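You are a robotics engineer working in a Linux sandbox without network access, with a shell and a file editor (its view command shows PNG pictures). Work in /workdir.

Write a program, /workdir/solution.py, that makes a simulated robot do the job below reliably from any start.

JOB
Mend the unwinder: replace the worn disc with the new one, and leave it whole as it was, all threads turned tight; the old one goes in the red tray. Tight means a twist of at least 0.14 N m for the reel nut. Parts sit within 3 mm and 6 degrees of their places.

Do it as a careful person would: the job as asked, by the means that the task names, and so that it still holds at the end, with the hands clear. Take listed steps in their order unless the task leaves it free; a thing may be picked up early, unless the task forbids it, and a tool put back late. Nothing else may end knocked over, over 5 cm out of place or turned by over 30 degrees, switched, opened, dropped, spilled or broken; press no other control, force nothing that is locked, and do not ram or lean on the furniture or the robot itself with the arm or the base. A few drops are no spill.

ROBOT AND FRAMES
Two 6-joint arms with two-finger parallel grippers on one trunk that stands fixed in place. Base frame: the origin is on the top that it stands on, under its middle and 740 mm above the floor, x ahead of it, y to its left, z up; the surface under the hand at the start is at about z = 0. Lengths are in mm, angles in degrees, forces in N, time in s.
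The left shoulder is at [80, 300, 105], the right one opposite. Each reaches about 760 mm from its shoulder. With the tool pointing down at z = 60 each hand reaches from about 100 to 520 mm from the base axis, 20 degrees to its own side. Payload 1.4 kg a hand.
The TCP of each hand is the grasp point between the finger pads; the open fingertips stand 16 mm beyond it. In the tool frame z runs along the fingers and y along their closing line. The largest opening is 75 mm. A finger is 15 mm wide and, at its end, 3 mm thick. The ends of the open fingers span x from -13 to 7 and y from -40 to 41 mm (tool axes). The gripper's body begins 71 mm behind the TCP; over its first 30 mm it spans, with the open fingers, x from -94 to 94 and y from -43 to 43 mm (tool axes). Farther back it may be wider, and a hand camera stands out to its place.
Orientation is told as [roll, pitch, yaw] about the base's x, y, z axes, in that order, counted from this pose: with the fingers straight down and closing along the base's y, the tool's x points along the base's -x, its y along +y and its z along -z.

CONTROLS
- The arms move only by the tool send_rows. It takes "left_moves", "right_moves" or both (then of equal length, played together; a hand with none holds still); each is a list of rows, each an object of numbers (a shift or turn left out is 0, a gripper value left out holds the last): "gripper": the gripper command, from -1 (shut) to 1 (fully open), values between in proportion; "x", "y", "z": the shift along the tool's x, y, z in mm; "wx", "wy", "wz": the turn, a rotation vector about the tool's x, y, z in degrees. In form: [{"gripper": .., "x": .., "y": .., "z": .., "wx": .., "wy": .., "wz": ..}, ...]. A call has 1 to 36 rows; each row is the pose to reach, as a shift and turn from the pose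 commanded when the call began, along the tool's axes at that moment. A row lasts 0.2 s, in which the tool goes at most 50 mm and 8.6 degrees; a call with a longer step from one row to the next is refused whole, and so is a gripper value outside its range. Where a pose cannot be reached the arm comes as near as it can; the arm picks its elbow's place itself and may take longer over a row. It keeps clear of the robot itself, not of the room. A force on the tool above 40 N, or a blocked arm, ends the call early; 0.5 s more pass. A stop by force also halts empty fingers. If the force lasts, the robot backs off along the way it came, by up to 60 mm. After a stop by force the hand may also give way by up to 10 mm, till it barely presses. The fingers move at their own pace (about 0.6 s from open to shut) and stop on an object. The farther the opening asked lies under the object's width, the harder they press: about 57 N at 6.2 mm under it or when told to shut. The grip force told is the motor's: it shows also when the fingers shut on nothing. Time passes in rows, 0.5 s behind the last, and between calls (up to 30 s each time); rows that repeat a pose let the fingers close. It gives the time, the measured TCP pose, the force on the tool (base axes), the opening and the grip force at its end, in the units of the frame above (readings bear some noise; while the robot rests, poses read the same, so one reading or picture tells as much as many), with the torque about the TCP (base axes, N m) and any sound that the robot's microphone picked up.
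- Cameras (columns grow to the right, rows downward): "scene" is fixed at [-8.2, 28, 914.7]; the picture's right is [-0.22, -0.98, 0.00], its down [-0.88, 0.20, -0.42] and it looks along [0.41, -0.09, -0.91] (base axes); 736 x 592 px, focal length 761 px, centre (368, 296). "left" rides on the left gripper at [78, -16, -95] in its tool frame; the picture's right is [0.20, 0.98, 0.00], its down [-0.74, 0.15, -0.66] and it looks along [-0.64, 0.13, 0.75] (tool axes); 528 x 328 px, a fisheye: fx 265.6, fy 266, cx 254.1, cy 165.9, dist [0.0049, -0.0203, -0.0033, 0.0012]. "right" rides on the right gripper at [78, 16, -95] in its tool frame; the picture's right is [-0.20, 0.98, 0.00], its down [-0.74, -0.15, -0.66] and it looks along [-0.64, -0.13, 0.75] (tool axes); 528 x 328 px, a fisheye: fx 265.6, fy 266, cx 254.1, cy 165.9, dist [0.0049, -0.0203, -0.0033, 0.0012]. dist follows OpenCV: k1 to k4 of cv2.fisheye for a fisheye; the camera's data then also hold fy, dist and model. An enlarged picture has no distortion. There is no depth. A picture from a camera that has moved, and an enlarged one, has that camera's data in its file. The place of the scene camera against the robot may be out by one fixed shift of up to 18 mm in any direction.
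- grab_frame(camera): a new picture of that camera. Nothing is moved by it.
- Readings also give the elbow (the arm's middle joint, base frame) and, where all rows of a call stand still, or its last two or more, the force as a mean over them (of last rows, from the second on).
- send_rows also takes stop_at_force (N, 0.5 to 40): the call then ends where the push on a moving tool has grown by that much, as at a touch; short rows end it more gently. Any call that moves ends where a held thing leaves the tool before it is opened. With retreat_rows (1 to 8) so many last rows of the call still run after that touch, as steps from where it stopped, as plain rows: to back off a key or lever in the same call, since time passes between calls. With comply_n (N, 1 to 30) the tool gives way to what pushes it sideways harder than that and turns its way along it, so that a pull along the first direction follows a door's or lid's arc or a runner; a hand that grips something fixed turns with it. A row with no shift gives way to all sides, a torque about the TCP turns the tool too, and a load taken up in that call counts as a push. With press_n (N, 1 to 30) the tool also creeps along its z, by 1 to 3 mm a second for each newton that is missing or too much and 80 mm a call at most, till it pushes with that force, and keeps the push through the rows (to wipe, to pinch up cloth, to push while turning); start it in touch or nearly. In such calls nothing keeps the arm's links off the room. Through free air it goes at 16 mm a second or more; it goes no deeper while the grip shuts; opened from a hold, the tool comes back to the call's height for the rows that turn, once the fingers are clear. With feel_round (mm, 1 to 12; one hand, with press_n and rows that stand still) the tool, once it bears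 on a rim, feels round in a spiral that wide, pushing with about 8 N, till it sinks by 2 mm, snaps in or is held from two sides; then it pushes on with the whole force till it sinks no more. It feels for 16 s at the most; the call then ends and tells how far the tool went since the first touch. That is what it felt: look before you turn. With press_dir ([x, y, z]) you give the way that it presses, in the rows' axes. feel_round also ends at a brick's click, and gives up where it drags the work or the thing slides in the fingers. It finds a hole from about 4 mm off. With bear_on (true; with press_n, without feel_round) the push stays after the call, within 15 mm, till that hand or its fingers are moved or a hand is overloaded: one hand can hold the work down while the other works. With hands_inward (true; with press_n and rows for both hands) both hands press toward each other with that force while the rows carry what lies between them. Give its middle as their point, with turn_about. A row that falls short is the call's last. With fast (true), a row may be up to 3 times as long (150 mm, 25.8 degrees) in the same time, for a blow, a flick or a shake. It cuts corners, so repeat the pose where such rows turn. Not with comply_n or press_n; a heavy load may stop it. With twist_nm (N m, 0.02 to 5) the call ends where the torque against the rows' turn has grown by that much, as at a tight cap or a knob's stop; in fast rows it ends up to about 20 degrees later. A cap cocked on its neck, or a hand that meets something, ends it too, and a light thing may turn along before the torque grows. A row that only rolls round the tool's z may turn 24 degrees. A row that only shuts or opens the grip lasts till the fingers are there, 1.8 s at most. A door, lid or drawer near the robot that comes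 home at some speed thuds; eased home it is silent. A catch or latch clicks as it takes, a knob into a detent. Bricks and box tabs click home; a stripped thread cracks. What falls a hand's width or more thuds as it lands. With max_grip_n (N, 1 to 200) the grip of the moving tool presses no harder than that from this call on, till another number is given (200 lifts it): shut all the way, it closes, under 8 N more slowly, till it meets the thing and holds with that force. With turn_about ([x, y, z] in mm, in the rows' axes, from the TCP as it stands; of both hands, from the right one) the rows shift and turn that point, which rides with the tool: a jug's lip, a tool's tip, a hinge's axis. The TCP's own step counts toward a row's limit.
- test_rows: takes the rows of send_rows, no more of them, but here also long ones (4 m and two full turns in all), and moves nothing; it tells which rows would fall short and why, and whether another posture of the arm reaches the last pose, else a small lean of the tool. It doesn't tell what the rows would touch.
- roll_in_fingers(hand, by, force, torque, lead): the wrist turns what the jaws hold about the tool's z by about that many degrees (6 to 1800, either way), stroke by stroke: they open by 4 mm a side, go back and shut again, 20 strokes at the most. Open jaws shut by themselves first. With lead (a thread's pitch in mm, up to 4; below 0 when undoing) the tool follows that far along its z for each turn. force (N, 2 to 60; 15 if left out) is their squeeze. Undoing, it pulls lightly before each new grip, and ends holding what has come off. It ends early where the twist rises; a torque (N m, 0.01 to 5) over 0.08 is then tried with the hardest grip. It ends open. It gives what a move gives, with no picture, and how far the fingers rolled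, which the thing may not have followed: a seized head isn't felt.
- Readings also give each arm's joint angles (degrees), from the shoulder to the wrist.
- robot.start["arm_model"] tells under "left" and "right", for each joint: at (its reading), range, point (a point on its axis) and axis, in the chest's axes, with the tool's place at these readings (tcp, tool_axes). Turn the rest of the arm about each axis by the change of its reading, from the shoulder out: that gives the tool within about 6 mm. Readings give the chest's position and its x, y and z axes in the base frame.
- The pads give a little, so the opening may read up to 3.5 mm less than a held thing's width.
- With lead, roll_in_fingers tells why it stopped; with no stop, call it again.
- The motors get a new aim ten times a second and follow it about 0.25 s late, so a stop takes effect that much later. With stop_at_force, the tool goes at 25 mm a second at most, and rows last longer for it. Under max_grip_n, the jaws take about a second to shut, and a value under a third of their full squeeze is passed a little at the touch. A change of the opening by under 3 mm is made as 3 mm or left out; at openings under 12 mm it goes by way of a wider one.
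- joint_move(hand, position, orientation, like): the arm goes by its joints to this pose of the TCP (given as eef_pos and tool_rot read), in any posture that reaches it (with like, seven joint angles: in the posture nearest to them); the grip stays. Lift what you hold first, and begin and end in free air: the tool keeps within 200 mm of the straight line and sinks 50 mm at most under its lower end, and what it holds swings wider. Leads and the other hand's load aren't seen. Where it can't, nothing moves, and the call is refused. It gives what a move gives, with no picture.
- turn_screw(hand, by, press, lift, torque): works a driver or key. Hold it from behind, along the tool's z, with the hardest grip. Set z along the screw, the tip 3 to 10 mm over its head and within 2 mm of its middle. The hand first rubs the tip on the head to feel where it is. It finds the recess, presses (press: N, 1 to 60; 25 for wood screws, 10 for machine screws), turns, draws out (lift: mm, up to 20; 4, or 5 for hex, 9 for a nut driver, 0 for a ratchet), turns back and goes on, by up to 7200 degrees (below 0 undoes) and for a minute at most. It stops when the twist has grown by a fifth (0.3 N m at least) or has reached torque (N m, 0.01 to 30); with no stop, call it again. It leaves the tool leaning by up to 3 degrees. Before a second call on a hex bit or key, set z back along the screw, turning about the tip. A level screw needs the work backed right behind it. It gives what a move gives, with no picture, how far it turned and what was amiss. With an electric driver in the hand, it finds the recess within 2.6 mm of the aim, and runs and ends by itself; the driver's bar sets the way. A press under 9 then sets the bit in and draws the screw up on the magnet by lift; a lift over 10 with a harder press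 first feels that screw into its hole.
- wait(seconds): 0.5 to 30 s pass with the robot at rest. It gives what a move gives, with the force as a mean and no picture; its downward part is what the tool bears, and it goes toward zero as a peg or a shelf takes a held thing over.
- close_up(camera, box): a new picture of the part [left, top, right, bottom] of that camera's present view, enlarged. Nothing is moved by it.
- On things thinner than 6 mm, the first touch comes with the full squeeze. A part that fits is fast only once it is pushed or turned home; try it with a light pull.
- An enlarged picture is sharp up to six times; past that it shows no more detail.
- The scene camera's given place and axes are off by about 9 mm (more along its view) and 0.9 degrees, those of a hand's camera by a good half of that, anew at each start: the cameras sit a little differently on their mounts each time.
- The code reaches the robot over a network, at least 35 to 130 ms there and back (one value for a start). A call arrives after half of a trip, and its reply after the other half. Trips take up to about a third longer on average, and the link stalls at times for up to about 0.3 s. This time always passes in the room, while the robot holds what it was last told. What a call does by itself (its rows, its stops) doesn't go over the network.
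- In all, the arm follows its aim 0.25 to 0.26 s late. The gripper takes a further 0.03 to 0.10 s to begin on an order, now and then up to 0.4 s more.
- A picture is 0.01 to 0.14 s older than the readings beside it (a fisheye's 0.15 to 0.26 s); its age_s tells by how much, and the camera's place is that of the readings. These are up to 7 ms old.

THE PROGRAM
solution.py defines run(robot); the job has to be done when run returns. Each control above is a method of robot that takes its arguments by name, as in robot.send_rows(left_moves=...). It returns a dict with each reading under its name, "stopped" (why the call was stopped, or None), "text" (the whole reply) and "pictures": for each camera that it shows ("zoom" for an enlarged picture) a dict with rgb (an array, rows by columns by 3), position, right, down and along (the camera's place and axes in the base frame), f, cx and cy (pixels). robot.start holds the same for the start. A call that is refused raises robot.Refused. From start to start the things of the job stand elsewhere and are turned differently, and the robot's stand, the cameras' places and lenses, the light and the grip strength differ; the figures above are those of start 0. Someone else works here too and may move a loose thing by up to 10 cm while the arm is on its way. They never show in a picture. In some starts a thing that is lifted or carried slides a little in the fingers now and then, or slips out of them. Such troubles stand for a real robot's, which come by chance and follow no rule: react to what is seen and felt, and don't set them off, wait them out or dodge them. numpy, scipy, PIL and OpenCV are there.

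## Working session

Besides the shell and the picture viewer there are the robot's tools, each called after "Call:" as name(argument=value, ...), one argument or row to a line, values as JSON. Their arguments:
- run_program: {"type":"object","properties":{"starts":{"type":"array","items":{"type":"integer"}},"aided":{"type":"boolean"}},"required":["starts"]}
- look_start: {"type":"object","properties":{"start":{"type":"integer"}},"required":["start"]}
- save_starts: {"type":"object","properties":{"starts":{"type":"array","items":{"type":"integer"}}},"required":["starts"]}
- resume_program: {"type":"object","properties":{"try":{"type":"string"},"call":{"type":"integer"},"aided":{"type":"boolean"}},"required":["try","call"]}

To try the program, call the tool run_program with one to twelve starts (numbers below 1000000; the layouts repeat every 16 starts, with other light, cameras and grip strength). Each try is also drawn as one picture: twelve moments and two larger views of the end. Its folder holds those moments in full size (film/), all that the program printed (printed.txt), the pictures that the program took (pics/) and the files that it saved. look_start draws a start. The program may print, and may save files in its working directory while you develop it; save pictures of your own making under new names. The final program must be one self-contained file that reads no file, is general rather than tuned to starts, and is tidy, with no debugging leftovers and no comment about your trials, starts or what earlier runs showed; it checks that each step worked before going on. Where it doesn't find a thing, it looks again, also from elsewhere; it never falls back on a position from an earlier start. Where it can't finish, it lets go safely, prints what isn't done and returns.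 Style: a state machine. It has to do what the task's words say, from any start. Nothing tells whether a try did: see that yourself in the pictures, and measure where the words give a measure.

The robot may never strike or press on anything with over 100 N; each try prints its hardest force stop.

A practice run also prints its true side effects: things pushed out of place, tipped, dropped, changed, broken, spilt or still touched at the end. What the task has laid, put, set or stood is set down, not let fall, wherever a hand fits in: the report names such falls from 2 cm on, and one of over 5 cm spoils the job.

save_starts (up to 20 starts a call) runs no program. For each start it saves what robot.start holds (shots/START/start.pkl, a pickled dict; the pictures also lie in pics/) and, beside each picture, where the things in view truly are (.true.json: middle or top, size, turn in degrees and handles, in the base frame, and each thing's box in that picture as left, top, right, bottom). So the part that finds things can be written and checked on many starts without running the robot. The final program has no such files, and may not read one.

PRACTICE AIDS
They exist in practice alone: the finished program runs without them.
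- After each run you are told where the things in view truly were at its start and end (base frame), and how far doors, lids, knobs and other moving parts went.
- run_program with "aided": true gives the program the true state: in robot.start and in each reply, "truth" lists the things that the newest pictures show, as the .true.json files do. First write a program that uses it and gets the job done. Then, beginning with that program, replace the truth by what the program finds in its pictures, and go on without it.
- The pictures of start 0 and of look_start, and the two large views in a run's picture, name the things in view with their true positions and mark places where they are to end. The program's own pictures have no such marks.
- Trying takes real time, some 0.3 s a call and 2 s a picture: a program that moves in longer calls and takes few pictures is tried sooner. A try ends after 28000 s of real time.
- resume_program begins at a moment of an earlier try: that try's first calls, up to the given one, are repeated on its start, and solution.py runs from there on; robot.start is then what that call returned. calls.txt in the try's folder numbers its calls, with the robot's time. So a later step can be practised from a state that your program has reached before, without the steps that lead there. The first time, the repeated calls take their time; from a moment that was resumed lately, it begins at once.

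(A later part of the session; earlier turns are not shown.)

```bash
cd /workdir && cat src/50_bench.py src/55_room.py
```

```text
# ---------------------------------------------------------------- what is where

SURE = 0.55  # the quality from which a sight is believed
LOOSELY = 0.42  # the same for the unwinder in its known place: its parts have play
REST = -10.0  # an idle arm waits turned a little outward


class Bench:
    """The robot's cameras and arms, and what they have found out about the things."""

    def __init__(self, robot):
        self.scene = SceneCamera(robot)
        self.arms = [Arm(robot, side, robot.start["arm_model"][side], robot.start)
                     for side in ("left", "right")]
        self.active = None  # the arm that is out over the table
        self.stack = {part: part.seat for part in WORN_STACK}  # heights on the spindle
        self.loose = {}  # the poses of the parts that lie elsewhere
        self.missing = {}  # where the parts that have to be looked for were last
        self.failed_grasps = []
        self.tray = self.board = None

    def use(self, arm):
        """Send the other arm out of the way."""
        if self.active not in (None, arm):
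            self.active.travel(self.active.lookout(REST))
        self.active = arm
        return arm

    def arms_for(self, point):
        """Both arms, the one that has that point better at hand first."""
        return sorted(self.arms, key=lambda arm: abs(apart(point, arm.foot) - 295))

    def lose(self, part, place):
        self.stack.pop(part, None)
        self.loose.pop(part, None)
        self.missing[part] = part.middle(place) * FLAT

    # -- seeing

    def sight(self, arm, shape, guess, play, tilt, others=(), any_turn=False, sure=SURE):
        """Where the hand camera finds a shape near the guess, or None."""
        view = arm.look(guess.at(UP * shape.middle), shape.extent + play)
        sight = locate(view, shape, guess, play, tilt, [*others, *arm.load], any_turn)
        return sight.pose if sight.quality >= sure else None

    def overlook(self, arm, point):
        """Go to where the camera looks down on that point, clear of the walls and the leaflet."""
        stance = point * FLAT - unit(point * FLAT - arm.foot) * 45
        stance[0] = np.clip(stance[0], 135, max(FRONT, arm.station.p[0]))
        reach, outward = np.clip(apart(stance, arm.foot), 175, 420), np.sign(arm.foot[1])
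        widest = np.degrees(np.arcsin(np.clip((arm.side_room - 70) / (reach + 95), 0, 1)))
        way = heading(outward * min(outward * bearing(stance - arm.foot), widest))
        reach = min(reach, (max(FRONT, stance[0]) - arm.foot[0]) / way[0])
        self.use(arm).travel(arm.aloft(arm.foot + way * reach, 0))

    def viewpoints(self, arms):
        yield self.scene
        for arm in arms:
            for inward in (20, 55, REST):
                self.use(arm).travel(arm.lookout(inward))
                yield arm
                yield self.scene

    def search(self, name, shape, level, arms, genuine=lambda view, pose: True):
        """Look for an upright shape all over the table, from one place after the other."""
        postures = shape.turns(upright(UP * level))
        for eye in self.viewpoints(arms):
            for guess in scan(eye.frame(), shape, postures):
                view = eye.look(guess.at(UP * shape.middle), shape.extent + 15)
                sight = locate(view, shape, guess, 10, 2)
                if sight.quality >= SURE and genuine(view, sight.pose):
                    place = view.on_level(view.project(sight.pose.p), level)
                    return upright(place, bearing(sight.pose.R[:, 0]))
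        raise Trouble(f"the {name} is not to be seen")

    def find_unwinder(self, arms):
        return self.search("unwinder", unwinder(self.stack), 0.0, arms)

    def find_tray(self, arms):
        self.tray = self.search("red tray", TRAY, 0.0, arms,
                                lambda view, pose: RED.fills(view, pose, 60, TRAY_FLOOR))

    def find_new_disc(self):
        place = self.search(NEW_DISC.name, DISC, BOARD_TOP, self.arms, NEW_DISC.shows_in)
        self.loose[NEW_DISC] = self.board = place

    def visit_tray(self, arm):
        """Bring the hand over the tray and see where exactly it stands."""
        for _ in range(3):
            for play in (40, 10):
                self.overlook(arm, self.tray.p)
                tray = self.sight(arm, TRAY, self.tray, play, 1.5, any_turn=True)
                if tray is None:
                    break
                self.tray = upright(tray.p * FLAT, bearing(tray.R[:, 0]))
                if abs(tray.p[2]) < 15:
                    return
            self.find_tray([arm])
        raise Trouble("the red tray is not where it was seen")

    def in_tray(self, part):
        return part in self.loose and np.abs(self.tray.local(self.loose[part].p)).max() < 48

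    def visit_unwinder(self, arm):
        """Bring the hand over the unwinder and see where exactly it stands."""
        shape = unwinder(self.stack)
        for _ in range(3):
            before = arm.station
            self.use(arm).travel(arm.aloft(before.p, 15))
            pose = (self.sight(arm, shape, before, 8, 1, sure=LOOSELY)
                    or self.sight(arm, shape, before, 35, 1, any_turn=True))
            arm.station = pose or self.find_unwinder([arm])
            if pose and apart(pose.p, before.p) < 8:
                return
        raise Trouble("the unwinder is not where it was seen")

    def sight_spindle(self, arm):
        """See once more where the unwinder stands. The parts have play on the spindle,
        so the spindle's own outline has the last word. Gives False if it has gone."""
        shape = unwinder(self.stack)
        view = arm.look(arm.station.at(UP * shape.middle), shape.extent + 5)
        whole = locate(view, shape, arm.station, 8, 0.6, arm.load)
        there = whole.quality >= LOOSELY and apart(whole.pose.p, arm.station.p) < 12
        if arm.held is REEL:  # it leaves too little in view to improve on what is known
            return there or whole.points < 3 * FEWEST_POINTS
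        if not there:
            return False
        arm.station = whole.pose
        alone = refine(view, SPINDLE._replace(drums=shape.drums), whole.pose, 2, 0.01, arm.load,
                       spreads=(3, 2, 1.5))
        if alone.quality > 0.7 and NUT not in self.stack:
            tip, seen = (sight.pose.at(UP * SPINDLE_TIP) for sight in (whole, alone))
            shift = view.on_level(view.project(seen), tip[2]) - tip
            arm.station = whole.pose.moved(unit(shift) * min(length(shift), 1.2))
        return True

    def sight_on_spindle(self, arm, part):
        below = unwinder({other: z for other, z in self.stack.items() if other is not part})
        guess = arm.station @ upright(UP * self.stack[part])
        for play in (8, 3):
            pose = self.sight(arm, part.shape, guess, play, 2, [(below, arm.station)])
            if pose and apart(pose.p, guess.p) < 4:
                self.stack[part] = arm.station.local(pose.p)[2]
                return pose
        self.lose(part, guess)
        raise Trouble(f"the {part.name} is not to be seen on the spindle")

    def check_grip(self, arm):
        """Make sure that the fingers still feel the part."""
        if abs(arm.opening - arm.held_width) > 5:
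            part, arm.held = arm.held, None
            self.lose(part, arm.pose @ arm.in_hand)
            raise Trouble(f"the {part.name} has slipped out of the fingers")

    def check_hold(self, arm):
        """See how the part sits in the fingers. Tells whether that was to be seen."""
        shape = arm.held.shape
        arm.rest()
        self.check_grip(arm)
        view = arm.look(arm.held.middle(arm.pose @ arm.in_hand), shape.extent + 8)
        sight = locate_held(view, shape, view.tool @ arm.in_hand, view.tool.at(PADS))
        if sight.quality >= SURE:
            arm.in_hand = view.tool.inverse() @ sight.pose
        return sight.quality >= SURE

    # -- parts that may lie anywhere, and any way up

    def examine(self, arm, part, point):
        """Look down on that point, and give the part's pose if it lies about there."""
        self.overlook(arm, point)
        view = arm.look(point * FLAT + UP * 20, part.shape.extent + 70)
        others = [(unwinder(self.stack), arm.station)]
        postures = part.postures(point * FLAT + UP * BOARD_TOP / 2)
        for other, ledge in LEDGES.items():
            if other in self.stack and apart(point, arm.station.p) < 90:
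                postures += part.postures(arm.station.at(UP * (self.stack[other] + ledge)))
        for sight in comb(view, part.shape, part.tint, postures, 65, others):
            place = sight.pose
            if (sight.quality > 0.66 and sight.weakest > 0.5 and sight.evidence > 3.5
                    and part.shows_in(view, place) and self.could_lie(part, place, arm.station)):
                flipped = part.shape is DISC and place.axis[2] < 0
                return place @ Pose(UP * part.height, turn([180, 0, 0])) if flipped else place
        return None

    def could_lie(self, part, place, station):
        """Not in the air, on the spindle, in another part's place or where the fingers
        have found nothing time and again."""
        middle = part.middle(place)
        off = apart(middle, station.p)
        return (off > 12 and -14 < part.foot(place)[2] < (110 if off < 60 else 40)
                and all(length(middle - other.middle(lies)) > 22
                        for other, lies in self.loose.items() if other is not part)
                and sum(apart(middle, tried.at(PADS)) < 15 for tried in self.failed_grasps) < 4)

    def confirm(self, arm, part, place):
        """Look at a part until two looks in a row agree. Gives its pose, or None."""
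        for _ in range(3):
            before, place = place, self.examine(arm, part, part.middle(place))
            if place is None or length(part.middle(place) - part.middle(before)) < 8:
                return place
        return None

    def look_on_spindle(self, arm, part):
        """The height at which the part sits on the spindle, or None."""
        self.use(arm).travel(arm.aloft(arm.station.p, 15).moved(UP * 8), opening=WIDEST)
        view = arm.look(arm.station.at(UP * (part.seat / 2 + 65)), part.shape.extent + 35)
        others = [(unwinder(self.stack), arm.station)]
        sights = [locate(view, part.shape, arm.station @ upright(UP * z), 8, 5, others)
                  for z in np.arange(part.seat, SPINDLE_TIP + 3, 7.5)]
        for sight in sorted(sights, key=lambda sight: -sight.evidence):
            *off, z = arm.station.local(sight.pose.p)
            if (sight.quality > 0.7 and length(off) < 4 and z > part.seat - 3
                    and part.shows_in(view, sight.pose)):
                return z
        return None

    def find_missing(self, part):
        """If the part is missing: look on the spindle, then outward from where it was last,
        from either side."""
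        if part not in self.missing:
            return
        last, arm = self.missing[part], self.arms_for(self.arms[0].station.p)[0]
        height = self.look_on_spindle(arm, part) if apart(last, arm.station.p) < 70 else None
        if height is not None:
            self.stack[part] = height
            del self.missing[part]
            return
        tiles = [np.array([x, y, 0.0]) for x in range(0, 600, 110) for y in range(-660, 700, 110)]
        for side in (0, 1):
            for tile in [last] + sorted(tiles, key=lambda tile: apart(tile, last)):
                arm = sorted(self.arms, key=lambda arm: apart(tile, arm.foot))[side]
                place = apart(tile, arm.foot) < 650 and self.examine(arm, part, tile)
                place = place and self.confirm(arm, part, place)
                if place:
                    self.loose[part] = place
                    del self.missing[part]
                    return
        raise Impasse(f"the {part.name} is nowhere to be seen")

    # -- calibration

    def calibrate(self, arm, guess):
        """Learn the arm's true joint angles by looking at the unwinder from several sides."""
        shape, records = unwinder(self.stack), []
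        toward = -np.sign(arm.foot[1]) * bearing(guess.p - arm.foot)
        self.use(arm).travel(arm.lookout(toward).moved(UP * 15))
        arm.station = guess
        for stance in (None, (160, 20, 0), (138, 15, 35), (138, 20, -35), (135, 36, 0)):
            if stance:
                arm.ease(self.facing(arm, *stance), stride=15, twist=7, tail=3)
            play, tilt = {0: (55, 5), 1: (20, 2)}.get(len(records), (8, 2))
            pose = self.sight(arm, shape, arm.station, play, tilt, any_turn=not records)
            if pose:
                records.append((arm.q, arm.pose.inverse() @ pose))
                skew = arm.calibrate_joints(records, upright(guess.p, bearing(pose.R[:, 0])))
                if len(records) == 2:
                    arm.feel_friction()
            elif stance and not records:
                break
        if len(records) < 4:
            arm.station = None
            raise Trouble(f"the {arm.side} hand's camera does not find the unwinder")
        arm.mount_error = skew @ arm.mount_error

    @staticmethod
    def facing(arm, height, lean, yaw):
        """A pose over the unwinder, drawn back as far as the arm's reach demands."""
        pose = arm.over(arm.station.p + UP * height, lean, yaw)
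        for back in np.arange(0, 260, 15):
            drawn = pose.moved(unit(arm.foot - arm.station.p) * back)
            if arm.reaches(drawn, 5):
                return drawn
        raise Trouble(f"the {arm.side} arm does not reach the unwinder")


# ---------------------------------------------------------------- room to work

# Balls (place in the tool's frame, radius) that stand for one finger, and for the camera.
FINGER_BALLS = np.array([[4, 1, 13, 3], [-7, 1, 13, 3], [3, 4, -8, 5], [-21, 4, -8, 5],
                         [-3, 10, -38, 11], [-42, 10, -38, 11], [0, 20, -65, 15],
                         [-85, 20, -65, 15]], float)
CAMERA_BALLS = np.array([[78, -16, -95, 26], [78, 16, -95, 26]], float)
YAWS = (0, 20, -20, 40, -40, 55, -55, 70, -70, 85, -85)


class Block(NamedTuple):
    """Something in the way: an upright box of these half sizes, widened by a radius."""
    place: Pose
    radius: float
    top: float
    half: tuple = (0, 0)

    def beside(self, points):
        outside = np.maximum(np.abs(self.place.local(points)[..., :2]) - self.half, 0)
        return np.linalg.norm(outside, axis=-1) - self.radius

    def gap(self, points):
        beside, over = self.beside(points), points[..., 2] - self.top
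        return (np.hypot(np.maximum(beside, 0), np.maximum(over, 0))
                + np.minimum(np.maximum(beside, over), 0))


class Grasp(NamedTuple):
    pose: Pose
    width: float
    cost: float = 0.0

    @property
    def opening(self):
        return min(self.width + 18, WIDEST)

    def room(self, blocks):
        finger = FINGER_BALLS + [0, self.opening / 2, 0, 0]
        balls = np.r_[finger, finger * [1, -1, 1, 1], CAMERA_BALLS]
        points = self.pose.at(balls[:, :3])
        return min((np.min(block.gap(points) - balls[:, 3]) for block in blocks), default=99.0)


def ways_to_grasp(arm, part, place):
    """All grasps of a part. Those cost least that bring it nearest to how the spindle needs it."""
    middle, grip = part.middle(place), part.grip
    along = bearing(place.axis) - bearing(middle - arm.foot)
    level = abs(place.axis[2]) > 0.99
    for lean in (grip.lean, 30, 40, LEANS[1], 10, 0, -10, -20, LEANS[0]):
        for yaw in YAWS if level else (wrap(along), wrap(along + 180)):
            pose = arm.over(place.at(UP * grip.height), lean, yaw)
            held = lean_against(place.axis @ pose.R)
            if abs(held - grip.lean) < grip.give - 1:
                yield Grasp(pose, grip.width, abs(held - grip.lean) + abs(yaw) / 10)
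                continue
            left_over = abs(held - np.clip(held, *LEANS))
            for other in part.other_grips:
                if abs(wrap(held - other.lean)) <= other.give:
                    pose = pose.moved(place.at(UP * other.height)
                                      - pose.at(PADS + [0, other.aside, 0]))
                    lowest = pose.at(FINGER[[0, 2]])[:, 2].min()
                    pose = pose.moved(UP * max(part.foot(place)[2] + 0.5 - lowest, 0))
                    yield Grasp(pose, other.width, 35 + left_over + abs(yaw) / 10)
        if abs(place.axis[2]) < 0.3 and part is not REEL:
            for yaw in (wrap(along + 90), wrap(along - 90)):
                pose = arm.over(place.at(UP * part.height / 2) - UP * 4, lean, yaw)
                yield Grasp(pose, part.height - 1, 130 + abs(lean - 20) / 10)


def seen_bare(view, points, near):
    """Which points of a grid on the table show its own hue; most of the near ones do."""
    pixels = view.project(points)
    seen = view.shows(pixels) & (view.camera.local(points)[..., 2] > 0)
    log = np.log(view.colours(pixels) + 1)
    hue = (log[..., [0, 2]] - log[..., [1]]) * [1.6, 1]
    alike = seen & (np.linalg.norm(hue - np.median(hue[seen & near], axis=0), axis=2) < 0.13)
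    alike = cv2.medianBlur(alike.astype(np.uint8), 3)
    _, patches = cv2.connectedComponents(cv2.morphologyEx(alike, cv2.MORPH_OPEN, round_brush(2)))
    return np.isin(patches, patches[near]) & (patches > 0)


class Room:
    """Where the hands and the parts have room on the bench."""

    STEP = 5
    POINTS = np.dstack(np.meshgrid(np.arange(0, 600, STEP), np.arange(-700, 700, STEP), [0.0]))

    def __init__(self, bench):
        self.bench = bench
        self.bare = {}  # for each arm, the points at which it has seen bare table

    def blocks(self, arm, but=None):
        bench, station = self.bench, arm.station
        blocks = [Block(station, 15, 16, (60, 50)), Block(bench.board, 75, BOARD_TOP),
                  Block(bench.tray, 15, TRAY_FLOOR, (50, 50))]
        blocks += [Block(station @ upright([64 * s, 53 * s, 0]), 12, 66) for s in (1, -1)]
        blocks += [Block(bench.tray @ upright(62 * heading(a), a), 4, 30, (0, 62))
                   for a in (0, 90, 180, 270)]
        blocks += [Block(station, radius, top) for radius, _, top in unwinder(
            {part: z for part, z in bench.stack.items() if part is not but}).drums]
        return blocks + [Block(upright(part.middle(place)), part.radius + 3,
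                               part.middle(place)[2] + part.height / 2)
                         for part, place in bench.loose.items() if part is not but]

    def choose(self, arm, part, grasps, floor):
        """The best of these grasps that the arm can come down to, or None.
        What is no higher than the floor on which the part lies does not count."""
        blocks = [block for block in self.blocks(arm, part) if block.top > floor + 7]

        def cost(grasp):
            tried = sum(apart(grasp.pose.p, other.p) < 25
                        and abs(grasp.pose.R[:, 1] @ other.R[:, 1]) > 0.85
                        for other in self.bench.failed_grasps)
            room = grasp.room(blocks)
            return grasp.cost + 60 * tried + 2 * max(8 - room, 0) + 15 * max(-1 - room, 0)

        for grasp in sorted((grasp for grasp in grasps if grasp.room(blocks) > -9), key=cost):
            nearer = grasp.pose.moved(unit((arm.foot - grasp.pose.p) * FLAT) * 8)
            if arm.reaches(grasp.pose) and arm.reaches(grasp.pose.moved(UP * 30)):
                if arm.can_go(*arm.way_down(grasp.pose), nearer):
                    return grasp
        return None

    def spindle_yaw(self, arm, part, lean, height):
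        """How to turn the hand to move the part along the spindle at that lean, or None."""
        def pose(z, yaw):
            return arm.over(arm.station.at(UP * (z + part.grip.height)), lean, yaw)

        yaws = [yaw for yaw in YAWS if arm.reaches(pose(HIGH, yaw))]
        grasps = [Grasp(pose(height, yaw), part.grip.width, abs(yaw) / 10) for yaw in yaws]
        grasp = self.choose(arm, part, grasps, height)
        return None if grasp is None else arm.yaw_of(grasp.pose)

    def survey(self, arm):
        """See where the table is bare, and learn its colour."""
        reach = apart(self.POINTS, arm.foot)
        known, colours = reach < 120, []
        for inward in (60, 25, REST):
            self.bench.use(arm).travel(arm.lookout(inward), opening=WIDEST)
            view = arm.frame()
            bare = seen_bare(view, self.POINTS, reach < 330)
            colours.append(view.colours_at(self.POINTS[bare & (reach < 400)]))
            known |= bare
        arm.lens.table = np.median(np.concatenate(colours), axis=0)
        arm.side_room = np.max((self.POINTS[known, 1] - arm.foot[1]) * np.sign(arm.foot[1]))
        self.bare[arm] = known | (reach < 215)

    def clearance(self, arm):
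        """How far each point lies from anything that is neither bare table nor a known thing."""
        known = self.bare[arm].copy()
        for block in self.blocks(arm):
            known |= block.beside(self.POINTS) < 28
        known = cv2.medianBlur(known.astype(np.uint8), 7)
        return self.STEP * cv2.distanceTransform(known, cv2.DIST_L2, 5)

    def free_spots(self, arm, part, near, later=()):
        """Free spots of the table for the part, the best first, leaving room for later ones."""
        points, clear = self.POINTS[::3, ::3], self.clearance(arm)[::3, ::3]
        reach = apart(points, arm.foot)
        handy = (reach > 232) & (reach < 455) & (points[..., 0] > 130) & (clear > part.radius + 12)
        points, clear = points[handy], clear[handy]
        detour = (apart(points, near) + np.abs(reach[handy] - 310) / 2
                  + 2 * np.maximum(points[:, 0] - FRONT, 0))
        blocks, spots = self.blocks(arm, part), []
        for thing in sorted([part, *later], key=lambda thing: -thing.radius):
            gaps = np.min([block.beside(points) for block in blocks], axis=0) - thing.radius - 20
            scored = []
            for point, gap, free, way in zip(points, gaps, clear, detour):
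                if gap > -8:
                    hand = arm.over(point + UP * thing.grip.height, thing.grip.lean)
                    gap = min(gap, free - 75, Grasp(hand, WIDEST).room(blocks) - 10)
                    scored.append((min(gap, 15) - 0.04 * way, point))
            spots = best_of(scored, 30)
            if thing is part or not spots:
                break
            blocks.append(Block(upright(spots[0]), thing.radius, thing.height))
        return spots
```

```bash
cd /workdir && cat src/60_hands.py src/70_job.py
```

```text
# ---------------------------------------------------------------- handling the parts

class Hands:
    """Takes the parts, carries them and lets them go."""

    def __init__(self, bench, room):
        self.bench, self.room = bench, room

    def close_on(self, arm, part, place, grasp):
        """Go down to the grasp and shut the fingers."""
        self.bench.failed_grasps.append(grasp.pose)
        arm.settle(grasp.pose, within=1.3, stride=6, tail=5, opening=grasp.opening)
        if length(arm.pose.p - grasp.pose.p) > 5:
            raise Trouble(f"the fingers do not get down to the {part.name}")
        in_hand = arm.pose.inverse() @ place
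        in_hand.p[1] = grasp.pose.local(place.p)[1]
        arm.clamp(grasp.width)
        if abs(arm.opening - grasp.width) > 5:
            raise Trouble(f"the fingers missed the {part.name}")
        self.bench.failed_grasps.clear()
        arm.hold(part, in_hand)

    def take_on_spindle(self, arm, part):
        """Take hold of the topmost part on the spindle."""
        bench, grip = self.bench, part.grip
        bench.visit_unwinder(arm)
        yaw = self.room.spindle_yaw(arm, part, grip.lean, bench.stack[part])
        if yaw is None:
            raise Trouble(f"the {arm.side} hand cannot get at the {part.name}")

        def over(point):
            return arm.over(point, grip.lean, yaw)

        arm.travel(over(arm.station.at(UP * HIGH)), opening=WIDEST)
        arm.ease(over(arm.station.at(UP * (bench.stack[part] + grip.height + 22))),
                 stride=12, tail=3)
        place = bench.sight_on_spindle(arm, part)
        self.close_on(arm, part, place, Grasp(over(place.at(UP * grip.height)), grip.width))
        del bench.stack[part]
        bench.check_hold(arm)

    def take_off(self, arm, part):
        self.take_on_spindle(arm, part)
        top = arm.station.at(UP * (SPINDLE_TIP + 15))
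        arm.ease(arm.presenting(top, arm.yaw_of(arm.goal)), stride=5, tail=1)
        self.bench.check_grip(arm)

    def best_grasp(self, arm, part):
        place = self.bench.loose[part]
        return self.room.choose(self.bench.use(arm), part, ways_to_grasp(arm, part, place),
                                part.foot(place)[2])

    def pick_up(self, part, arms):
        """Take a part from where it lies, with the first of these arms that can. Gives that arm."""
        bench = self.bench
        for arm in arms:
            if not self.best_grasp(arm, part):
                continue
            place = bench.examine(arm, part, part.middle(bench.loose[part]))
            if place is None:
                bench.lose(part, bench.loose[part])
                raise Trouble(f"the {part.name} is not where it was")
            bench.loose[part] = place
            if apart(place.p, bench.tray.p) < 110 + part.radius:
                bench.tray = bench.sight(arm, TRAY, bench.tray, 25, 0.5) or bench.tray
            grasp = self.best_grasp(arm, part)
            if grasp:
                self.lift(arm, part, grasp)
                return arm
        bench.lose(part, bench.loose[part])
        raise Trouble(f"neither hand can get at the {part.name}")

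    def lift(self, arm, part, grasp):
        """Come down over the part, look again from close by, take it and rise."""
        bench, guess = self.bench, self.bench.loose[part]
        top = -part.foot(Pose(-guess.p, -guess.R))[2]
        *way, above = arm.way_down(grasp.pose)
        most = above.p[2] - grasp.pose.p[2]
        clear = min(top + 12 - grasp.pose.at(GRIP_SPOT)[2], most)
        arm.travel(*way, above, grasp.pose.moved(UP * min(clear + 30, most)), opening=WIDEST)
        arm.ease(grasp.pose.moved(UP * clear), stride=8, tail=3)
        place = bench.sight(arm, part.shape, guess, 10, 2, [(unwinder(bench.stack), arm.station)])
        if place is None:
            bench.failed_grasps.append(grasp.pose)
            raise Trouble(f"the {part.name} is not to be seen from close by")
        shift = part.middle(place) - part.middle(guess)
        self.close_on(arm, part, place, grasp._replace(pose=grasp.pose.moved(shift)))
        del bench.loose[part]
        bench.check_hold(arm)
        arm.ease(arm.goal.moved(UP * 16), tail=0)
        arm.rise()
        bench.check_grip(arm)

    def set_down(self, arm, spots):
        """Lower the held part onto the first of these spots that the hand gets to,
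        until it rests. Then let go and look at it."""
        bench, part = self.bench, arm.held
        for spot in spots:
            grasps = [Grasp(arm.presenting(spot, yaw), arm.held_width, abs(yaw) / 10)
                      for yaw in YAWS]
            grasp = self.room.choose(arm, part, grasps, spot[2])
            if grasp:
                break
        else:
            raise Trouble(f"there is no room to set the {part.name} down")
        yaw = arm.yaw_of(grasp.pose)
        top, above = arm.way_down(grasp.pose)
        arm.travel(top, above, min(above, grasp.pose.moved(UP * 30), key=lambda pose: pose.p[2]))
        bench.check_hold(arm)
        arm.ease(arm.presenting(spot + UP * 8, yaw), stride=6, tail=1)
        for depth in range(4, 30, 4):
            arm.ease(arm.presenting(spot - UP * depth, yaw), stride=2, tail=3)
            if arm.pose.p[2] - arm.goal.p[2] > 4:
                break
        else:
            raise Trouble(f"the {part.name} finds nothing to rest on")
        guess = arm.pose @ arm.in_hand
        bench.lose(part, guess)
        arm.let_go(grasp.opening)
        arm.ease(arm.goal.moved(UP * 30), stride=6, tail=1)
        if guess.axis[2] > 0.99:
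            place = bench.sight(arm, part.shape, guess, 8, 3)
            if place:
                bench.loose[part] = place
                del bench.missing[part]
        arm.rise()

    def threading_yaw(self, arm, rest):
        """The hand's turn for the spindle, or None if the part is not held the right way."""
        lean, grip = lean_against(arm.in_hand.axis), arm.held.grip
        if abs(lean - grip.lean) > grip.give or abs(arm.in_hand.axis[1]) > 0.1:
            return None
        return self.room.spindle_yaw(arm, arm.held, lean, rest)

    def thread(self, arm, rest):
        """Get the held part's hole over the spindle's tip; where it lands on the tip, lift it
        and try a little aside. Gives False if the part has to be taken anew for that."""
        bench = self.bench
        yaw = self.threading_yaw(arm, rest)
        if yaw is None:
            return False

        def at(height):
            return arm.presenting(arm.station.at(UP * height), yaw)

        arm.travel(arm.aloft(arm.station.p), at(HIGH))
        outward = bearing(arm.station.p - arm.foot) + yaw
        misses = sorted(square_grid(4, 1.3), key=lambda miss: length(miss * [1, 1.3] + [0.3, 0]))
        for aside in (misses[:1] + misses[:27]) @ turn(UP * outward).T[:2]:
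            seen = bench.check_hold(arm) and bench.sight_spindle(arm)
            if not seen or self.threading_yaw(arm, rest) is None:
                arm.rise()
                return False
            arm.settle(at(SPINDLE_TIP + 10).moved(aside), at(SPINDLE_TIP + 4).moved(aside),
                       within=0.7, tail=5)
            arm.ease(at(SPINDLE_TIP - 11).moved(aside), stride=2, tail=2)
            if self.height_on_spindle(arm) < SPINDLE_TIP - 4.5:
                arm.station = arm.station.moved(aside)
                return True
            arm.ease(at(SPINDLE_TIP + 15), tail=3)
        raise Trouble(f"the {arm.held.name} does not go over the spindle's tip")

    @staticmethod
    def height_on_spindle(arm):
        return arm.station.local(arm.pose.at(arm.in_hand.p))[2]

    def seat(self, arm, rest):
        """Lower the threaded part until it rests at that height, let go and look at it.
        Where it catches, it is twisted to and fro and rubbed round under a light push."""
        bench, part, yaw = self.bench, arm.held, arm.yaw_of(arm.goal)

        def at(height, twist=0.0):
            return arm.presenting(arm.station.at(UP * height), yaw + twist)

        for height in [*np.arange(self.height_on_spindle(arm) - 14, rest, -14), rest - 5]:
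            arm.ease(at(height), stride=3, tail=2)
            for width in (2.5, 4.5, 7.0, None):
                reached = self.height_on_spindle(arm)
                if reached < max(height + 6, rest + 2.5):
                    break
                if width is None:
                    raise Trouble(f"the {part.name} does not go down the spindle")
                arm.ease(*[at(reached - 4.5, 12 * np.sin(6 * np.pi * share))
                           .moved(width * (0.3 + 0.7 * share) * heading(720 * share))
                           for share in np.linspace(0, 1, 31)], at(reached - 4.5), twist=8, tail=1)
                bench.check_hold(arm)
                arm.ease(at(height), stride=3, tail=2)
        bench.lose(part, arm.pose @ arm.in_hand)
        arm.let_go(min(part.grip.width + 20, WIDEST))
        arm.ease(arm.goal.moved(UP * 24), stride=6, tail=1)
        arm.rise()
        bench.find_missing(part)
        if bench.stack.get(part, np.inf) > rest + 2.5:
            bench.visit_unwinder(arm)
            raise Trouble(f"the {part.name} does not sit in its place")
        bench.sight_spindle(bench.active)


# ---------------------------------------------------------------- the nut

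class NutTurner:
    """Turns the nut stroke by stroke, and sees how high it stands on the spindle."""

    TIGHT = 0.25  # N m; the 0.14 that are asked for, with a margin for the reading's errors
    OPEN = NUT.grip.width + 26

    def __init__(self, bench, arm):
        self.bench, self.arm = bench, arm
        self.friction = 0.0  # the twist that is read when the hand turns nothing
        self.risen = 0.0  # how far the strokes should have brought the nut up the thread
        bench.visit_unwinder(arm)
        self.origin = arm.station.p  # the point from which the nut's height counts
        self.lean, self.sweep = self.widest_stroke()
        arm.ease(self.pose(0, 18), opening=WIDEST, stride=8, tail=3)
        self.measure()

    @property
    def height(self):
        return self.bench.stack[NUT]

    def pose(self, yaw, above=0.0):
        point = self.origin + UP * (self.height + NUT.grip.height + above)
        return self.arm.over(point, self.lean, yaw)

    def widest_stroke(self):
        top = self.arm.station.at(UP * (SPINDLE_TIP + NUT.grip.height))
        for sweep in (100, 85, 70, 55, 40):
            for lean in (10, 15, 20, 28):
                if self.arm.can_go(*[self.arm.over(top, lean, sweep * k) for k in (0, 1, 0, -1)]):
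                    return lean, sweep
        raise Trouble("the hand has no room to turn the nut")

    def measure(self):
        if not self.bench.sight_spindle(self.arm):
            raise Trouble("the unwinder is not where it was seen")
        place = self.bench.sight_on_spindle(self.arm, NUT)
        self.origin = place.p - UP * self.height

    def take_hold(self, yaw):
        self.arm.travel(self.pose(0, 2), self.pose(yaw, 2), opening=self.OPEN, twist=20)
        self.arm.settle(self.pose(yaw), within=2.5, tail=3)
        self.arm.clamp(NUT.grip.width)
        if abs(self.arm.opening - NUT.grip.width) > 3.5:
            raise Trouble("the fingers missed the nut")

    def release(self):
        """Let go, turn the hand back and see how high the nut stands."""
        self.arm.let_go(self.OPEN)
        self.arm.travel(self.pose(0, 2), twist=20)
        self.measure()

    def stroke(self, way):
        """One whole stroke: way is 1 to undo the nut and -1 to do it up."""
        self.take_hold(-way * self.sweep)
        lead = way * PITCH * self.sweep / 180
        push, guard = (0, {}) if way > 0 else (-3, {"twist_nm": self.TIGHT})
        self.arm.travel(self.pose(0, push + lead / 2), self.pose(way * self.sweep, push + lead),
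                        twist=11, **guard)
        self.bench.stack[NUT] += lead
        self.risen += lead

    def draw_off(self):
        """Pull lightly at the gripped nut, and keep it if it follows. Tells whether it did."""
        arm = self.arm
        arm.ease(arm.goal.moved(-UP * 2), tail=2)
        start = arm.pose
        level = arm.goal.moved(UP * (start.p - arm.goal.p))
        for lift in (5, 10):
            arm.ease(level.moved(UP * lift), tail=2)
            if arm.pose.p[2] - start.p[2] < lift / 2:
                return False
        arm.hold(NUT, start.inverse() @ upright(self.origin + UP * self.bench.stack.pop(NUT)))
        arm.in_hand.p[1] = 0.0
        arm.ease(level.moved(UP * 24), stride=5, tail=1)
        arm.rise()
        self.bench.check_hold(arm)
        return True

    def twist_at(self, yaw, above):
        self.arm.travel(self.pose(yaw, above), twist=5)
        return self.arm.moment[2]

    def feel_friction(self):
        self.friction = np.mean([self.twist_at(-2.5 * i, 18) for i in range(1, 11)][2:])

    def careful_stroke(self):
        """Do the nut up in small steps. Gives the twist at which it has come tight, or 0."""
        self.take_hold(self.sweep)
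        yaw, step, twists = self.sweep, 2.0, [0.0, 0.0]
        while yaw - step > -self.sweep:
            yaw -= step
            twists.append(self.twist_at(yaw, -2) - self.friction)
            if np.mean(twists[-3:]) >= self.TIGHT:
                return np.mean(twists[-3:])
            step = 8.0 if twists[-1] < 0.45 * self.TIGHT else 2.0
        return 0.0


# ---------------------------------------------------------------- the job

class Job:
    """The state machine. A state is a step with the part that it deals with. Each step goes
    by what the bench knows, so it can be entered again after a trouble."""

    TRIES = 10
    REGRASPS = 6

    def __init__(self, robot):
        self.troubles = (Trouble, robot.Refused)
        self.bench = Bench(robot)
        self.room = Room(self.bench)
        self.hands = Hands(self.bench, self.room)
        self.main = self.helper = None  # the main arm is the one better placed for the unwinder
        self.failures = 0  # in the present state
        self.twist = 0.0  # how hard the nut has been done up
        self.states = [(self.calibrate_cameras, None), (self.calibrate_arms, None),
                       (self.survey, None), (self.unscrew, NUT),
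                       *[(self.park, part) for part in (NUT, BUSH, REEL, HUB)],
                       (self.discard, WORN_DISC),
                       *[(self.fit, part) for part in MENDED_STACK],
                       (self.tighten, NUT), (self.inspect, None)]

    def run(self):
        while self.states and self.failures < self.TRIES:
            step, part = self.states[0]
            try:
                if self.failures:
                    self.recover()
                step(part)
                self.states.pop(0)
                self.failures = 0
            except self.troubles as trouble:
                print(f"Trouble: {trouble}.")
                self.failures += self.TRIES // 2 if isinstance(trouble, Impasse) else 1
        if self.states:
            self.give_up()
        else:
            print(f"The unwinder is mended, its nut is done up to {self.twist:.2f} N m "
                  "and the worn disc is in the red tray.")

    # -- after a trouble

    def recover(self):
        """Bring the working hand back to carrying height, with its part if it still has it."""
        arm = self.bench.active
        if arm is None:
            return
        arm.rest()
        if arm.held:
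            with suppress(Trouble):
                self.bench.check_grip(arm)
        arm.sag = np.clip(arm.sag, -0.4, 0.4)
        if not arm.held:
            arm.let_go(np.clip(arm.opening + (16 if arm.squeeze > 5 else 0), 30, WIDEST))
        arm.ease(arm.way_down(arm.pose)[1], stride=6, tail=1)
        arm.rise()
        arm.resync(arm.command)

    def give_up(self):
        """Set down what is held, clear the hands and tell what is left to do."""
        arm = self.bench.active
        with suppress(*self.troubles):
            self.recover()
        with suppress(*self.troubles):
            if arm and arm.held:
                self.put_aside(arm)
            self.bench.use(None)
        steps = [step.__name__.replace("_", " ") + (f" the {part.name}" if part else "")
                 for step, part in self.states]
        print(f"Not done: {'; '.join(steps)}.")

    # -- shared moves

    def fetch(self, part, arms):
        """Get the part into a hand from wherever it is. Gives that arm."""
        bench = self.bench
        if bench.active.held:
            return bench.active
        bench.find_missing(part)
        if part in bench.stack:
            self.hands.take_off(arms[0], part)
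            return arms[0]
        return self.hands.pick_up(part, arms)

    def put_aside(self, arm):
        """Set the held part down near by, where it can be taken anew."""
        near = (arm.pose.p + arm.station.p) / 2
        self.hands.set_down(arm, self.room.free_spots(arm, arm.held, near))

    # -- the states

    def calibrate_cameras(self, _):
        for arm in self.bench.arms:
            self.bench.use(arm).learn_mount()
            arm.resync(arm.q)
            arm.rise()
            arm.calibrate_camera()
        self.bench.use(None)

    def calibrate_arms(self, _):
        bench = self.bench
        guess = bench.find_unwinder(bench.arms)
        self.main, self.helper = bench.arms_for(guess.p)
        for arm in (self.helper, self.main):
            if arm.station is None:
                bench.calibrate(arm, guess)

    def survey(self, _):
        bench = self.bench
        for arm in (self.main, self.helper):
            self.room.survey(arm)
        bench.find_tray(bench.arms[::-1])
        bench.find_new_disc()

    def unscrew(self, _):
        """Until the nut is off the spindle."""
        self.bench.find_missing(NUT)
        if NUT not in self.bench.stack:
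            return
        turner = NutTurner(self.bench, self.main)
        for _ in range(40):
            turner.stroke(1)
            if turner.height > THREAD_START - 3 and turner.draw_off():
                return
            turner.release()
        raise Impasse("the nut does not come off")

    def park(self, part):
        """Until the part lies somewhere clear of the unwinder."""
        bench, arm = self.bench, self.main
        for _ in range(self.REGRASPS):
            bench.find_missing(part)
            if part in bench.loose and apart(bench.loose[part].p, arm.station.p) > 75 + part.radius:
                return
            if not bench.active.held:
                self.room.survey(arm)
            later = [other for other in bench.stack if other not in (part, WORN_DISC)]
            spots = self.room.free_spots(arm, part, arm.station.p, later)
            if self.fetch(part, [arm, self.helper]) is arm:
                self.hands.set_down(arm, spots)
            else:
                self.put_aside(self.helper)
        raise Trouble(f"the {part.name} does not stay where it is put")

    def discard(self, part):
        """Until the part has been set down in the red tray."""
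        bench = self.bench
        arms = bench.arms_for(bench.tray.p)
        for _ in range(self.REGRASPS):
            arm = self.fetch(part, arms)
            if arm is not arms[0]:
                self.put_aside(arm)
                continue
            bench.visit_tray(arm)
            self.hands.set_down(arm, [bench.tray.at(UP * TRAY_FLOOR)])
            bench.find_missing(part)
            if bench.in_tray(part):
                return
        raise Trouble(f"the {part.name} does not stay in the tray")

    def fit(self, part):
        """Until the part has been seated on the spindle."""
        bench, hands = self.bench, self.hands
        rest = THREAD_START if part is NUT else part.seat
        for _ in range(self.REGRASPS):
            bench.find_missing(part)
            if part in bench.stack:
                hands.take_on_spindle(self.main, part)
                return hands.seat(self.main, rest)
            arms = [self.main, self.helper]
            if part in bench.loose and apart(bench.loose[part].p, self.main.foot) > 465:
                arms.reverse()
            arm = self.fetch(part, arms)
            if hands.thread(arm, rest):
                return hands.seat(arm, rest)
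            self.put_aside(arm)
            bench.visit_unwinder(arm)
        raise Trouble(f"the {part.name} cannot be brought onto the spindle")

    def tighten(self, _):
        """Until the nut resists with more than the twist that is asked for."""
        self.bench.find_missing(NUT)
        if self.bench.stack.get(NUT, np.inf) > THREAD_START + 3:
            self.fit(NUT)
        turner = NutTurner(self.bench, self.main)
        turner.feel_friction()
        for _ in range(45):
            self.twist = 0.0
            to_go = min(turner.height, THREAD_START + turner.risen) - NUT.seat
            if to_go > 1.8 and not self.failures:
                turner.stroke(-1)
            else:
                self.twist = turner.careful_stroke()
            turner.release()
            if self.twist:
                self.main.rise()
                return
        raise Impasse("the nut does not come tight")

    def inspect(self, _):
        """See that the nut is down on its seat and the worn disc in the tray; clear the hands."""
        bench = self.bench
        bench.find_missing(NUT)
        if NUT in bench.stack:
            bench.visit_unwinder(self.main)
            bench.sight_on_spindle(self.main, NUT)
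        if bench.stack.get(NUT, np.inf) > NUT.seat + 3:
            raise Impasse("the nut is not down on its seat")
        if WORN_DISC in bench.loose:
            bench.lose(WORN_DISC, bench.loose[WORN_DISC])
            bench.find_missing(WORN_DISC)
            bench.visit_tray(bench.active)
        if not bench.in_tray(WORN_DISC):
            self.discard(WORN_DISC)
        bench.use(None)


def run(robot):
    Job(robot).run()
```

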